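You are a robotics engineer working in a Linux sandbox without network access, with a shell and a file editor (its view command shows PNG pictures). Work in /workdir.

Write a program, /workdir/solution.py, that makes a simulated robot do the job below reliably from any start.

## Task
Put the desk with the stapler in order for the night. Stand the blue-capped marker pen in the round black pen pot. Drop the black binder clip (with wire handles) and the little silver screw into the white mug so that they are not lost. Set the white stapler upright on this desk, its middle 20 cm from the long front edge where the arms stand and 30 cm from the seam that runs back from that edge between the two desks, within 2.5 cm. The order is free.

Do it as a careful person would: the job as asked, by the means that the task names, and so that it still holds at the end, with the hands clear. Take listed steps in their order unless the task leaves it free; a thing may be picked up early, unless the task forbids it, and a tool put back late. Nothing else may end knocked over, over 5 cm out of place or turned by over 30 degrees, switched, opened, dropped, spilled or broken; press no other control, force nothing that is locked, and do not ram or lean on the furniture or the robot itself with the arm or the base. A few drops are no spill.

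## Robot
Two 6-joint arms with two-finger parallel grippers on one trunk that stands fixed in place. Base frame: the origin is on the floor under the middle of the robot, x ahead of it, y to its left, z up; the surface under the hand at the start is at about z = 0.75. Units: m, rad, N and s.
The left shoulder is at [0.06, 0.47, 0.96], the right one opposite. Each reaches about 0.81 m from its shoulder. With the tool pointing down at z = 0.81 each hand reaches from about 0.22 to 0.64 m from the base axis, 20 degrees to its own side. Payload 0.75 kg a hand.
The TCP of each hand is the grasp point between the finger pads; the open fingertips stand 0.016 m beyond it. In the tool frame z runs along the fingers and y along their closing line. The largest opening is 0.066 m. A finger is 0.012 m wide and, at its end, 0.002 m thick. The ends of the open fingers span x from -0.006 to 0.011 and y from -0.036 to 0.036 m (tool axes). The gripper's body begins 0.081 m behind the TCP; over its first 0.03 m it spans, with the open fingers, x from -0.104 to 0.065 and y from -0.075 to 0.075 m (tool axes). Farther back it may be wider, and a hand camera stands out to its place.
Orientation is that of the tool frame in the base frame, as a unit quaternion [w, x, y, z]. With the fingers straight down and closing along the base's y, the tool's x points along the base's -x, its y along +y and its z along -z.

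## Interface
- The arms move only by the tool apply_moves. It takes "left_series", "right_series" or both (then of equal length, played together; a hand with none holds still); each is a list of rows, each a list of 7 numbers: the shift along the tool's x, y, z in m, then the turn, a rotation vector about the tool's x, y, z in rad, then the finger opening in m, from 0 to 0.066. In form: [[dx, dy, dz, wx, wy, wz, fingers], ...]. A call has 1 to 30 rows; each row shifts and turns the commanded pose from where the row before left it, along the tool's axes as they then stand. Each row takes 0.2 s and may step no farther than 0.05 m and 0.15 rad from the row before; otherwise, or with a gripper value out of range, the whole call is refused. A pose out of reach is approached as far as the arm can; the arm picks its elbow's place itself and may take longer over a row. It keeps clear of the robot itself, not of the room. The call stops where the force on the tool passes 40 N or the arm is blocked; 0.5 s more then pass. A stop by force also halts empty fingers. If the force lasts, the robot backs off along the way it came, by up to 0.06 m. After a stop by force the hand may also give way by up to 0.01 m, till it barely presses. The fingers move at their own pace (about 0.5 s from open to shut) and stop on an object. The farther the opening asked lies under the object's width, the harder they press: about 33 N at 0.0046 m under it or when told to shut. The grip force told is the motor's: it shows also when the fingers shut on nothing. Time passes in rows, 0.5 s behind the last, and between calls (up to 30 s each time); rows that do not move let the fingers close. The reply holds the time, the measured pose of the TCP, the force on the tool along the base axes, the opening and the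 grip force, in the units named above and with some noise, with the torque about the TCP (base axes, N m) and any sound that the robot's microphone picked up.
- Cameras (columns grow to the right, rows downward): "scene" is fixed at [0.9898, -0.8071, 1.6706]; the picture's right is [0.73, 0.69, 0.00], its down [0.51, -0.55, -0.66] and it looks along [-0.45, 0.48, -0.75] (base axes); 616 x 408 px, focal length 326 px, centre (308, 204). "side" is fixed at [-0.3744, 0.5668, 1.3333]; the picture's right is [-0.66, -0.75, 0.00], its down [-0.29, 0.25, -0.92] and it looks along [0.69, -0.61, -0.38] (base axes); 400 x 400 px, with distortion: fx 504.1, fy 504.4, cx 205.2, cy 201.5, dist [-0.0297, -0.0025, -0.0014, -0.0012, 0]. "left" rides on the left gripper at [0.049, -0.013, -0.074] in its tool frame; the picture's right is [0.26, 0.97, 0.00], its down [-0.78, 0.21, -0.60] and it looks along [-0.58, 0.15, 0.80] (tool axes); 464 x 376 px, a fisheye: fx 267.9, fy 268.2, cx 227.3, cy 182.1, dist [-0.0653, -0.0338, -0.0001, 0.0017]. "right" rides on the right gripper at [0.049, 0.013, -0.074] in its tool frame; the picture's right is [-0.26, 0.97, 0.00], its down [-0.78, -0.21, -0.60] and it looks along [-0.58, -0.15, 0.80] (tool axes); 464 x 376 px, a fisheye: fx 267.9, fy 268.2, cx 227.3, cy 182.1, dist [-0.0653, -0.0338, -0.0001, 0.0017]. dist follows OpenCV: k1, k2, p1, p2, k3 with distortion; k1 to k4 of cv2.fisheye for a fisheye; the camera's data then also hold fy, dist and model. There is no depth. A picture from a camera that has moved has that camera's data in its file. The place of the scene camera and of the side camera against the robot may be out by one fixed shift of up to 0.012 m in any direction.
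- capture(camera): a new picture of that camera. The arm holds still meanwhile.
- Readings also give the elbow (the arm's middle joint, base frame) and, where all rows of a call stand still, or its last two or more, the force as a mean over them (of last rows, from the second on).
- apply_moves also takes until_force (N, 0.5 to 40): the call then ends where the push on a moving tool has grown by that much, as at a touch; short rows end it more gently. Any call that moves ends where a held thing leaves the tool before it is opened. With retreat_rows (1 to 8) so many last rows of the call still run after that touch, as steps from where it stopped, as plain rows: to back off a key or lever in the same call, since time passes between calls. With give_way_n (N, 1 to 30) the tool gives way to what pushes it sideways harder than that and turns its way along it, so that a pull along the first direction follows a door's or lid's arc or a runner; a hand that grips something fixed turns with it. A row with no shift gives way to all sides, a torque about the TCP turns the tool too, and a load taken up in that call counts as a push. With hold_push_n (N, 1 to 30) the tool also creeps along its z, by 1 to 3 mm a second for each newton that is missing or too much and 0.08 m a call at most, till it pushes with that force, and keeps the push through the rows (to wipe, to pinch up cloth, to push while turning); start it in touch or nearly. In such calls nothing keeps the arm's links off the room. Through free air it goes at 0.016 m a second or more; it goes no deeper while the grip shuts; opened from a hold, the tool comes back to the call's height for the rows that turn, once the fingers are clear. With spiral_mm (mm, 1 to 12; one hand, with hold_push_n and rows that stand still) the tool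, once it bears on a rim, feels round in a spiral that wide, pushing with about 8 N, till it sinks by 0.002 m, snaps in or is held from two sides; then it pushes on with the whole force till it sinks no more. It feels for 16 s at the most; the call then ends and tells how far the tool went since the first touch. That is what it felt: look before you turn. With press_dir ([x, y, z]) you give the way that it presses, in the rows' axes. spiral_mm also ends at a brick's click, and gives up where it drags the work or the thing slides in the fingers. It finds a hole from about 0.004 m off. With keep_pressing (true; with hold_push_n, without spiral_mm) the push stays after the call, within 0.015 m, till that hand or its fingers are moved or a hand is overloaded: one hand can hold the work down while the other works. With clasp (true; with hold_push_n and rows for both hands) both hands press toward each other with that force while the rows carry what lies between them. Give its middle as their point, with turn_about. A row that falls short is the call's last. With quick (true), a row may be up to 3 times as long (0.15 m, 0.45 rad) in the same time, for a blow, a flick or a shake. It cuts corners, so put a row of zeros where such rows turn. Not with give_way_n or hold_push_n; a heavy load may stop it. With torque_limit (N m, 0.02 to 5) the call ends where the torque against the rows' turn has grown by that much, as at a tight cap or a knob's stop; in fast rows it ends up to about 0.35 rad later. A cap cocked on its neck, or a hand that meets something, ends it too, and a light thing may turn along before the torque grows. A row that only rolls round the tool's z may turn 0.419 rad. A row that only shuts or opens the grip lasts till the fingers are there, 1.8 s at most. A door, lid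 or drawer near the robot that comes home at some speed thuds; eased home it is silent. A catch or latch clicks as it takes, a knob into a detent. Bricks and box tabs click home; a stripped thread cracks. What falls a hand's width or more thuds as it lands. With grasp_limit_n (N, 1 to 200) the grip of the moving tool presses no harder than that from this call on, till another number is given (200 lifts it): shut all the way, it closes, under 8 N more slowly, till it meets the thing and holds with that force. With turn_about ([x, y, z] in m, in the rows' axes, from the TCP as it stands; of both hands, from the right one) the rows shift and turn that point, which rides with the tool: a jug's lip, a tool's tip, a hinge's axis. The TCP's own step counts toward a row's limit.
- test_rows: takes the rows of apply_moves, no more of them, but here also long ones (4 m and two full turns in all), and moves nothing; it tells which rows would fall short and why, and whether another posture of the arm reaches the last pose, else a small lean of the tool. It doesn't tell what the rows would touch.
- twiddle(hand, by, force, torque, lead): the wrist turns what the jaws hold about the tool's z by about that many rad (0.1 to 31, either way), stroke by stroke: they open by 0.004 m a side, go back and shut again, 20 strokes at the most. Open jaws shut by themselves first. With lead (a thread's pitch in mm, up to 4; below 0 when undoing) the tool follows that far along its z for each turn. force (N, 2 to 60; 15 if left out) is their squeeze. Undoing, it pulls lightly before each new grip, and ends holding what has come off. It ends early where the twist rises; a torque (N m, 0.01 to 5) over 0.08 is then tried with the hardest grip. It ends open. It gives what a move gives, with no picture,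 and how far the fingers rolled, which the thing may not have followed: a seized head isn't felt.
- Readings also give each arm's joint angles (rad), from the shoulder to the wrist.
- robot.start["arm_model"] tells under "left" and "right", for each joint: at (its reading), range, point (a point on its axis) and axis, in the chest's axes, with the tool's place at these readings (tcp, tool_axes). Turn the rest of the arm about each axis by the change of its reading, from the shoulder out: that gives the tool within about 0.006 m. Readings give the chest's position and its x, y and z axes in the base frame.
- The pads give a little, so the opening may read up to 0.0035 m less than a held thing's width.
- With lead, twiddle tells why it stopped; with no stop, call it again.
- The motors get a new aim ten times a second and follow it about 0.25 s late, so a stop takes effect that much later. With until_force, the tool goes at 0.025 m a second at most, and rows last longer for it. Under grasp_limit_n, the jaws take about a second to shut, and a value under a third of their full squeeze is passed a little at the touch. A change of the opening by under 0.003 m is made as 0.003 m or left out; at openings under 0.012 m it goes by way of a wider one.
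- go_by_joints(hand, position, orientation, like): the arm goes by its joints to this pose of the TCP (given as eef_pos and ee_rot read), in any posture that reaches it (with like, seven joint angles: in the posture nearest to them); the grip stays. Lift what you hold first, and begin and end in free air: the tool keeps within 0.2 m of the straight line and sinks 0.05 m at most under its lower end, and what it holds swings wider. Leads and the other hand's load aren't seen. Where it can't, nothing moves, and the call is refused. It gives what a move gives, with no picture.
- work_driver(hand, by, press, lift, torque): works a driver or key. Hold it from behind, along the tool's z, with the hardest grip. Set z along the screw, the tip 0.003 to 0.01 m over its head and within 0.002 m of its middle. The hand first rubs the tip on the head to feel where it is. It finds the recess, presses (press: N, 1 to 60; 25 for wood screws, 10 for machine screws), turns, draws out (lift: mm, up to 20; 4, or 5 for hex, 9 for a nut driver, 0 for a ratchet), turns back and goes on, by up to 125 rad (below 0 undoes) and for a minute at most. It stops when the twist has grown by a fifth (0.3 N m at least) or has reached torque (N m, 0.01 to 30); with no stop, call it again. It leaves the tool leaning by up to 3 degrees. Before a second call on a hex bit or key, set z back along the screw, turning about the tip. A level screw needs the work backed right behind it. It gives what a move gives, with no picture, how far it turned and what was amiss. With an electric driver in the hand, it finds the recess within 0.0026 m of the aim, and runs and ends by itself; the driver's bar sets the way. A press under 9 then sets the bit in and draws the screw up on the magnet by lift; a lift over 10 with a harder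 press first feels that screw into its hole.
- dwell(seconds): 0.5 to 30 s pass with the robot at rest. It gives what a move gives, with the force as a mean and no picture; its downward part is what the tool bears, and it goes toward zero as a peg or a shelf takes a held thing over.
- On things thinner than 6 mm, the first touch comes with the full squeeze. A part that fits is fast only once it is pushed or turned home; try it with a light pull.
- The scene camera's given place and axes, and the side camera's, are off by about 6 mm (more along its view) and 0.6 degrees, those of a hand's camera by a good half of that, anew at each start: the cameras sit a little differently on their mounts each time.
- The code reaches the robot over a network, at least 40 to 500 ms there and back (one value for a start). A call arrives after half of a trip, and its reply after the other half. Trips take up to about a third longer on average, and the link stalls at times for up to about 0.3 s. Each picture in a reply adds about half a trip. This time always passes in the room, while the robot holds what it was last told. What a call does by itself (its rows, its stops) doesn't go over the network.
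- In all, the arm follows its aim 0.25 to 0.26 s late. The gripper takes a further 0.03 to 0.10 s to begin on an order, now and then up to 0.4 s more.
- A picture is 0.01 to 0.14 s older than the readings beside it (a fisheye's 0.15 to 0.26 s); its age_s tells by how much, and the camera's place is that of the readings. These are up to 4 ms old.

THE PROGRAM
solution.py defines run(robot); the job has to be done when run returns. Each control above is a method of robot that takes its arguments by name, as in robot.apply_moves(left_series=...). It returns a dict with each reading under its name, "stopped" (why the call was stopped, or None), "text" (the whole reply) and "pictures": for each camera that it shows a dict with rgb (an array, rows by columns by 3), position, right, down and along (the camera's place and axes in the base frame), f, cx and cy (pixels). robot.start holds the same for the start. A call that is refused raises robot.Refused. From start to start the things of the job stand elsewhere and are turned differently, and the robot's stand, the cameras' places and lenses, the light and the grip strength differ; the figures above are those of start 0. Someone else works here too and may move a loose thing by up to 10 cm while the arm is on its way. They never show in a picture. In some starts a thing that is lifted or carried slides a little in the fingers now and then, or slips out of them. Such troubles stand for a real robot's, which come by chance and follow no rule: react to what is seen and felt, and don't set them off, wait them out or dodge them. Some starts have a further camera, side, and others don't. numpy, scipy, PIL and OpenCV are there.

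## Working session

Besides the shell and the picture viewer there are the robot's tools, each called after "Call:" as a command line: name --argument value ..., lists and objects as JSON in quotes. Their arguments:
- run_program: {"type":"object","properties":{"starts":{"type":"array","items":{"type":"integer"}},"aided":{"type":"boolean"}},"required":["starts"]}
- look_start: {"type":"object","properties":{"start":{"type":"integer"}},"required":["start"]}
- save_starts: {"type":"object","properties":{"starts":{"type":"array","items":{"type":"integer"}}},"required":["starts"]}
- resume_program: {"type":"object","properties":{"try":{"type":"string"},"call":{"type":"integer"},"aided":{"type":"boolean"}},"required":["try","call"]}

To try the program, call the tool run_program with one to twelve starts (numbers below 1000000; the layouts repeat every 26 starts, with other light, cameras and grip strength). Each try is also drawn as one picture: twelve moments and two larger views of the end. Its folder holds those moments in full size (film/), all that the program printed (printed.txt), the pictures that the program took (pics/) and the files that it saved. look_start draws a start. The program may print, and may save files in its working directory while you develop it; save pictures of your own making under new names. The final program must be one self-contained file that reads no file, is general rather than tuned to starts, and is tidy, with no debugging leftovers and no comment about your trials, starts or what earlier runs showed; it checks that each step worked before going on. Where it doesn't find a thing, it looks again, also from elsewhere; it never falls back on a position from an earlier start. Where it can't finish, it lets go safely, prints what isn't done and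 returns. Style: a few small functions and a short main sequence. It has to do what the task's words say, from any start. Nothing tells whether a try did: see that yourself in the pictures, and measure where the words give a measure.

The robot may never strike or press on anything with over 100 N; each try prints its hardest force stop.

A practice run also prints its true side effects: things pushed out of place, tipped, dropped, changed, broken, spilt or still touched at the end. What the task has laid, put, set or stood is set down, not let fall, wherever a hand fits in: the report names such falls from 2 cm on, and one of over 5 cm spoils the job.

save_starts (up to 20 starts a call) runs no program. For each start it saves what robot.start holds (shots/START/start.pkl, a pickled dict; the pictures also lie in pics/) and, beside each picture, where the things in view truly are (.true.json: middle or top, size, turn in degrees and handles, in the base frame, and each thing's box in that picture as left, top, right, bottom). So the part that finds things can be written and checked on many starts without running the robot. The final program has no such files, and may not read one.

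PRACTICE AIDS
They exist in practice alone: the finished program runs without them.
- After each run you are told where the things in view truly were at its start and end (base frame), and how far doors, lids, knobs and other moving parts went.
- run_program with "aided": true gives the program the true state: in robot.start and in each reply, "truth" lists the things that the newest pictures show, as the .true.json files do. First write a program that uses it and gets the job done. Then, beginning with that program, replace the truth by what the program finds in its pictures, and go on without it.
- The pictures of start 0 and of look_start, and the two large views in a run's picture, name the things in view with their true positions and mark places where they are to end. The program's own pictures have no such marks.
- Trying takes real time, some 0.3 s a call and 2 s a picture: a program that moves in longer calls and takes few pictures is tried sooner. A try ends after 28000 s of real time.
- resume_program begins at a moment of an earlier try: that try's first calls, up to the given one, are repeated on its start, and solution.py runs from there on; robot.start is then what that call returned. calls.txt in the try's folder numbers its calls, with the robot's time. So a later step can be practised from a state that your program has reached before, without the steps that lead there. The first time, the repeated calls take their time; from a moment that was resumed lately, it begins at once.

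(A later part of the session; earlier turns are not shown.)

Call:
run_program --starts '[90,111,105,61,80,84,82,78]' --aided true

```text
start 90: the program ran to its end; ended at 481 s after 316 calls; force stops 0; side effects: none; picture: runs/019_start90/film.png
truly, at the start (base frame, m): marker pen middle [0.227, 0.06, 0.759], turned -107.0 degrees; pen pot middle [0.482, -0.15, 0.799], turned -21.0 degrees; furniture screw middle [0.425, 0.183, 0.756], turned -53.0 degrees; mug middle [0.523, 0.402, 0.797], turned 120.0 degrees; binder clip middle [0.453, 0.098, 0.758], turned -71.0 degrees; stapler middle [0.624, 0.073, 0.763], turned -81.0 degrees; front right desk top [0.44, -0.15, 0.75], turned -90.0 degrees; stapler arm middle [0.624, 0.072, 0.792], turned to 0.0 degrees (shut 0.0, open 7.0); staple magazine middle [0.623, 0.075, 0.771], turned to -0.0 degrees (shut 0.0, open 6.0); phone stand cradle middle [0.708, 0.062, 0.787], turned to 0.0 degrees (shut 0.0, open 50.0)
truly, at the end (base frame, m): marker pen middle [0.486, -0.161, 0.821], turned -90.0 degrees; pen pot middle [0.482, -0.15, 0.799], turned -21.0 degrees; furniture screw middle [0.536, 0.379, 0.761], turned 67.0 degrees; mug middle [0.523, 0.402, 0.797], turned 120.0 degrees; binder clip middle [0.53, 0.384, 0.767], turned -23.0 degrees; stapler middle [0.344, 0.151, 0.763], turned -150.0 degrees; front right desk top [0.44, -0.15, 0.75], turned -90.0 degrees
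truly, parts that move: stapler arm turns from 0 (shut) to 7 (open) degrees: 0 at the start, 0 to 0 on the way, 0 at the end; staple magazine turns from 0 (shut) to 6 (open) degrees: -0 at the start, -0 to -0 on the way, -0 at the end; phone stand cradle turns from 0 (shut) to 50 (open) degrees: 0 at the start, 0 to 0 on the way, 0 at the end; ball head thumb screw turns from 0 (shut) to 180 (open) degrees: 0 at the start, 0 to 0 on the way, 0 at the end; ball head camera plate turns from 0 (shut) to 120 (open) degrees: -0 at the start, -0 to -0 on the way, -0 at the end; clamp jaw slides from 0 (shut) to 32 (open) mm: -0 at the start, -0 to -0 on the way, -0 at the end

start 111: the program ran to its end; ended at 864 s after 616 calls; force stops 0; side effects: none; picture: runs/019_start111/film.png
truly, at the start (base frame, m): marker pen middle [0.34, -0.039, 0.759], turned -101.0 degrees; pen pot middle [0.607, -0.022, 0.799], turned 107.0 degrees; furniture screw middle [0.237, 0.395, 0.756], turned 32.0 degrees; mug middle [0.378, 0.379, 0.797], turned 11.0 degrees; binder clip middle [0.463, 0.176, 0.758], turned -157.0 degrees; stapler middle [0.617, 0.193, 0.763], turned -81.0 degrees; front right desk top [0.44, -0.1, 0.75], turned -90.0 degrees; stapler arm middle [0.617, 0.192, 0.792], turned to 0.0 degrees (shut 0.0, open 7.0)
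truly, at the end (base frame, m): marker pen middle [0.609, -0.017, 0.821], turned 63.0 degrees; pen pot middle [0.607, -0.022, 0.799], turned 107.0 degrees; furniture screw middle [0.37, 0.383, 0.761], turned -94.0 degrees; mug middle [0.378, 0.379, 0.797], turned 11.0 degrees; binder clip middle [0.364, 0.372, 0.765], turned -116.0 degrees; stapler middle [0.357, 0.199, 0.763], turned -151.0 degrees; front right desk top [0.44, -0.1, 0.75], turned -90.0 degrees; stapler arm middle [0.355, 0.198, 0.792], turned to 0.0 degrees (shut 0.0, open 7.0)
truly, parts that move: stapler arm turns from 0 (shut) to 7 (open) degrees: 0 at the start, 0 to 0 on the way, 0 at the end; staple magazine turns from 0 (shut) to 6 (open) degrees: -0 at the start, -0 to -0 on the way, -0 at the end; ball head thumb screw turns from 0 (shut) to 180 (open) degrees: 0 at the start, 0 to 0 on the way, 0 at the end; phone stand cradle turns from 0 (shut) to 50 (open) degrees: 0 at the start, 0 to 0 on the way, 0 at the end; ball head camera plate turns from 0 (shut) to 120 (open) degrees: -0 at the start, -0 to -0 on the way, -0 at the end; clamp jaw slides from 0 (shut) to 32 (open) mm: -0 at the start, -0 to -0 on the way, -0 at the end
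the fingers came down on something
the screw is not in the fingers (opening 0.000 m)
the fingers came down on something
something is in the way above the screw
the clip is not where it was

start 105: the program ran to its end; ended at 598 s after 421 calls; force stops 0; side effects: none; picture: runs/019_start105/film.png
truly, at the start (base frame, m): marker pen middle [0.261, -0.16, 0.759], turned -125.0 degrees; pen pot middle [0.479, -0.148, 0.799], turned 90.0 degrees; furniture screw middle [0.404, 0.201, 0.756], turned -28.0 degrees; mug middle [0.576, 0.278, 0.797], turned -12.0 degrees; binder clip middle [0.462, 0.131, 0.758], turned -125.0 degrees; stapler middle [0.617, 0.092, 0.763], turned -81.0 degrees; front right desk top [0.44, -0.15, 0.75], turned -90.0 degrees; stapler arm middle [0.617, 0.091, 0.792], turned to 0.0 degrees (shut 0.0, open 7.0); staple magazine middle [0.616, 0.094, 0.771], turned to -0.0 degrees (shut 0.0, open 6.0)
truly, at the end (base frame, m): marker pen middle [0.469, -0.14, 0.819], turned -42.0 degrees; pen pot middle [0.48, -0.15, 0.799], turned 90.0 degrees; mug middle [0.576, 0.278, 0.797], turned -12.0 degrees; binder clip middle [0.544, 0.282, 0.782], turned 108.0 degrees; stapler middle [0.347, 0.151, 0.763], turned -152.0 degrees; front right desk top [0.44, -0.15, 0.75], turned -90.0 degrees
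truly, parts that move: stapler arm turns from 0 (shut) to 7 (open) degrees: 0 at the start, 0 to 0 on the way, 0 at the end; staple magazine turns from 0 (shut) to 6 (open) degrees: -0 at the start, -0 to -0 on the way, -0 at the end; ball head thumb screw turns from 0 (shut) to 180 (open) degrees: 0 at the start, 0 to 0 on the way, 0 at the end; phone stand cradle turns from 0 (shut) to 50 (open) degrees: 0 at the start, 0 to 0 on the way, 0 at the end; ball head camera plate turns from 0 (shut) to 120 (open) degrees: -0 at the start, -0 to -0 on the way, -0 at the end; clamp jaw slides from 0 (shut) to 32 (open) mm: -0 at the start, -0 to -0 on the way, -0 at the end
the pen is not where it was
the clip is not where it was

start 61: the program ran to its end; ended at 375 s after 328 calls; force stops 0; side effects: none; picture: runs/019_start61/film.png
truly, at the start (base frame, m): marker pen middle [0.36, -0.138, 0.759], turned -86.0 degrees; pen pot middle [0.557, -0.024, 0.799], turned -68.0 degrees; furniture screw middle [0.404, 0.309, 0.756], turned 61.0 degrees; mug middle [0.543, 0.41, 0.797], turned 163.0 degrees; binder clip middle [0.46, -0.02, 0.758], turned 95.0 degrees; stapler middle [0.672, 0.11, 0.763], turned -81.0 degrees; front right desk top [0.49, -0.15, 0.75], turned -90.0 degrees; stapler arm middle [0.672, 0.109, 0.792], turned to 0.0 degrees (shut 0.0, open 7.0); staple magazine middle [0.671, 0.112, 0.771], turned to -0.0 degrees (shut 0.0, open 6.0)
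truly, at the end (base frame, m): marker pen middle [0.556, -0.025, 0.821], turned 18.0 degrees; pen pot middle [0.557, -0.024, 0.799], turned -68.0 degrees; mug middle [0.543, 0.41, 0.797], turned 163.0 degrees; binder clip middle [0.565, 0.404, 0.771], turned -174.0 degrees; stapler middle [0.413, 0.151, 0.763], turned -152.0 degrees; front right desk top [0.49, -0.15, 0.75], turned -90.0 degrees
truly, parts that move: stapler arm turns from 0 (shut) to 7 (open) degrees: 0 at the start, 0 to 0 on the way, 0 at the end; staple magazine turns from 0 (shut) to 6 (open) degrees: -0 at the start, -0 to -0 on the way, -0 at the end; ball head thumb screw turns from 0 (shut) to 180 (open) degrees: 0 at the start, 0 to 0 on the way, 0 at the end; ball head camera plate turns from 0 (shut) to 120 (open) degrees: -0 at the start, -0 to -0 on the way, -0 at the end; phone stand cradle turns from 0 (shut) to 50 (open) degrees: 0 at the start, 0 to 0 on the way, 0 at the end; clamp jaw slides from 0 (shut) to 32 (open) mm: -0 at the start, -0 to -0 on the way, -0 at the end

start 80: the program ran to its end; ended at 458 s after 326 calls; force stops 0; side effects: none; picture: runs/019_start80/film.png
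truly, at the start (base frame, m): marker pen middle [0.288, -0.008, 0.759], turned 173.0 degrees; pen pot middle [0.471, -0.045, 0.799], turned -115.0 degrees; furniture screw middle [0.34, 0.217, 0.756], turned 18.0 degrees; mug middle [0.475, 0.374, 0.797], turned 43.0 degrees; binder clip middle [0.604, 0.079, 0.758], turned -160.0 degrees; stapler middle [0.667, 0.193, 0.763], turned -81.0 degrees; front right desk top [0.49, -0.15, 0.75], turned -90.0 degrees; stapler arm middle [0.667, 0.192, 0.792], turned to 0.0 degrees (shut 0.0, open 7.0); staple magazine middle [0.666, 0.195, 0.771], turned to -0.0 degrees (shut 0.0, open 6.0)
truly, at the end (base frame, m): marker pen middle [0.475, -0.043, 0.822], turned 52.0 degrees; pen pot middle [0.471, -0.045, 0.799], turned -115.0 degrees; furniture screw middle [0.443, 0.356, 0.761], turned -25.0 degrees; mug middle [0.475, 0.374, 0.797], turned 43.0 degrees; binder clip middle [0.453, 0.362, 0.773], turned 176.0 degrees; stapler middle [0.402, 0.149, 0.763], turned -136.0 degrees; front right desk top [0.49, -0.15, 0.75], turned -90.0 degrees
truly, parts that move: stapler arm turns from 0 (shut) to 7 (open) degrees: 0 at the start, 0 to 0 on the way, 0 at the end; staple magazine turns from 0 (shut) to 6 (open) degrees: -0 at the start, -0 to -0 on the way, -0 at the end; ball head thumb screw turns from 0 (shut) to 180 (open) degrees: 0 at the start, 0 to 0 on the way, 0 at the end; ball head camera plate turns from 0 (shut) to 120 (open) degrees: -0 at the start, -0 to -0 on the way, -0 at the end; phone stand cradle turns from 0 (shut) to 50 (open) degrees: 0 at the start, 0 to 0 on the way, 0 at the end; clamp jaw slides from 0 (shut) to 32 (open) mm: -0 at the start, -0 to -0 on the way, -0 at the end

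start 84: the program ran to its end; ended at 426 s after 338 calls; force stops 0; side effects: none; picture: runs/019_start84/film.png
truly, at the start (base frame, m): marker pen middle [0.276, -0.1, 0.759], turned -10.0 degrees; pen pot middle [0.446, -0.231, 0.799], turned -78.0 degrees; furniture screw middle [0.196, 0.377, 0.756], turned -132.0 degrees; mug middle [0.442, 0.328, 0.797], turned 119.0 degrees; binder clip middle [0.395, 0.094, 0.758], turned 155.0 degrees; stapler middle [0.572, 0.135, 0.763], turned -81.0 degrees; front right desk top [0.39, -0.15, 0.75], turned -90.0 degrees; stapler arm middle [0.572, 0.134, 0.792], turned to 0.0 degrees (shut 0.0, open 7.0); ball head thumb screw middle [0.646, 0.189, 0.768], turned to 0.0 degrees (shut 0.0, open 180.0); camera ball head middle [0.644, 0.161, 0.767], turned -90.0 degrees
truly, at the end (base frame, m): marker pen middle [0.446, -0.233, 0.822], turned -19.0 degrees; pen pot middle [0.446, -0.231, 0.799], turned -78.0 degrees; furniture screw middle [0.494, 0.325, 0.763], turned 33.0 degrees; mug middle [0.486, 0.356, 0.797], turned 119.0 degrees; binder clip middle [0.499, 0.337, 0.768], turned -129.0 degrees; stapler middle [0.306, 0.155, 0.763], turned -149.0 degrees; front right desk top [0.39, -0.15, 0.75], turned -90.0 degrees
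truly, parts that move: stapler arm turns from 0 (shut) to 7 (open) degrees: 0 at the start, -0.1 to 0.3 on the way, 0 at the end; ball head thumb screw turns from 0 (shut) to 180 (open) degrees: 0 at the start, 0 to 0 on the way, 0 at the end; ball head camera plate turns from 0 (shut) to 120 (open) degrees: -0 at the start, -0 to -0 on the way, -0 at the end; phone stand cradle turns from 0 (shut) to 50 (open) degrees: 0 at the start, 0 to 0 on the way, 0 at the end; clamp jaw slides from 0 (shut) to 32 (open) mm: -0 at the start, -0 to -0 on the way, -0 at the end; staple magazine turns from 0 (shut) to 6 (open) degrees: -0 at the start, -0 to 2.3 on the way, -0 at the end
no way to take the screw

start 82: the program ran to its end; ended at 539 s after 328 calls; force stops 0; side effects: none; picture: runs/019_start82/film.png
truly, at the start (base frame, m): marker pen middle [0.271, 0.101, 0.759], turned -8.0 degrees; pen pot middle [0.595, -0.024, 0.799], turned -159.0 degrees; furniture screw middle [0.251, 0.397, 0.756], turned -142.0 degrees; mug middle [0.498, 0.441, 0.797], turned -31.0 degrees; binder clip middle [0.458, 0.016, 0.758], turned 149.0 degrees; stapler middle [0.623, 0.17, 0.763], turned -81.0 degrees; front right desk top [0.44, -0.1, 0.75], turned -90.0 degrees; stapler arm middle [0.623, 0.169, 0.792], turned to 0.0 degrees (shut 0.0, open 7.0); ball head thumb screw middle [0.696, 0.239, 0.768], turned to 0.0 degrees (shut 0.0, open 180.0); camera ball head middle [0.694, 0.211, 0.767], turned -90.0 degrees
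truly, at the end (base frame, m): marker pen middle [0.597, -0.028, 0.822], turned 27.0 degrees; pen pot middle [0.595, -0.024, 0.799], turned -159.0 degrees; furniture screw middle [0.499, 0.469, 0.761], turned -113.0 degrees; mug middle [0.498, 0.441, 0.797], turned -31.0 degrees; binder clip middle [0.487, 0.447, 0.759], turned 67.0 degrees; stapler middle [0.344, 0.203, 0.763], turned -164.0 degrees; front right desk top [0.44, -0.1, 0.75], turned -90.0 degrees; stapler arm middle [0.343, 0.202, 0.792], turned to 0.0 degrees (shut 0.0, open 7.0)
truly, parts that move: stapler arm turns from 0 (shut) to 7 (open) degrees: 0 at the start, 0 to 0 on the way, 0 at the end; ball head thumb screw turns from 0 (shut) to 180 (open) degrees: 0 at the start, 0 to 0 on the way, 0 at the end; staple magazine turns from 0 (shut) to 6 (open) degrees: -0 at the start, -0 to -0 on the way, -0 at the end; phone stand cradle turns from 0 (shut) to 50 (open) degrees: 0 at the start, 0 to 0 on the way, 0 at the end; ball head camera plate turns from 0 (shut) to 120 (open) degrees: -0 at the start, -0 to -0 on the way, -0 at the end; clamp jaw slides from 0 (shut) to 32 (open) mm: -0 at the start, -0 to -0 on the way, -0 at the end

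start 78: the program ran to its end; ended at 644 s after 497 calls; force stops 9, the hardest at 42 N; side effects: none; picture: runs/019_start78/film.png
truly, at the start (base frame, m): marker pen middle [0.349, -0.049, 0.759], turned -33.0 degrees; pen pot middle [0.38, -0.264, 0.799], turned -50.0 degrees; furniture screw middle [0.312, 0.106, 0.756], turned -69.0 degrees; mug middle [0.344, 0.243, 0.797], turned 99.0 degrees; binder clip middle [0.451, -0.094, 0.758], turned 171.0 degrees; stapler middle [0.586, 0.076, 0.763], turned -80.0 degrees; front right desk top [0.39, -0.2, 0.75], turned -90.0 degrees; stapler arm middle [0.586, 0.074, 0.792], turned to 0.0 degrees (shut 0.0, open 7.0)
truly, at the end (base frame, m): marker pen middle [0.371, -0.267, 0.821], turned -99.0 degrees; pen pot middle [0.381, -0.264, 0.799], turned -50.0 degrees; furniture screw middle [0.338, 0.241, 0.761], turned 153.0 degrees; mug middle [0.344, 0.243, 0.797], turned 99.0 degrees; binder clip middle [0.343, 0.23, 0.772], turned -28.0 degrees; stapler middle [0.296, 0.102, 0.763], turned 165.0 degrees; front right desk top [0.39, -0.2, 0.75], turned -90.0 degrees
truly, parts that move: stapler arm turns from 0 (shut) to 7 (open) degrees: 0 at the start, 0 to 1 on the way, 0 at the end; ball head thumb screw turns from 0 (shut) to 180 (open) degrees: 0 at the start, 0 to 0 on the way, 0 at the end; ball head camera plate turns from 0 (shut) to 120 (open) degrees: -0 at the start, -0 to -0 on the way, 0 at the end; phone stand cradle turns from 0 (shut) to 50 (open) degrees: 0 at the start, 0 to 0 on the way, 0 at the end; clamp jaw slides from 0 (shut) to 32 (open) mm: -0 at the start, -0 to -0 on the way, -0 at the end; staple magazine turns from 0 (shut) to 6 (open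) degrees: -0 at the start, -0 to 6.5 on the way, -0 at the end
the pen is not where it was
something is in the way above the pen
the fingers came down on something
```

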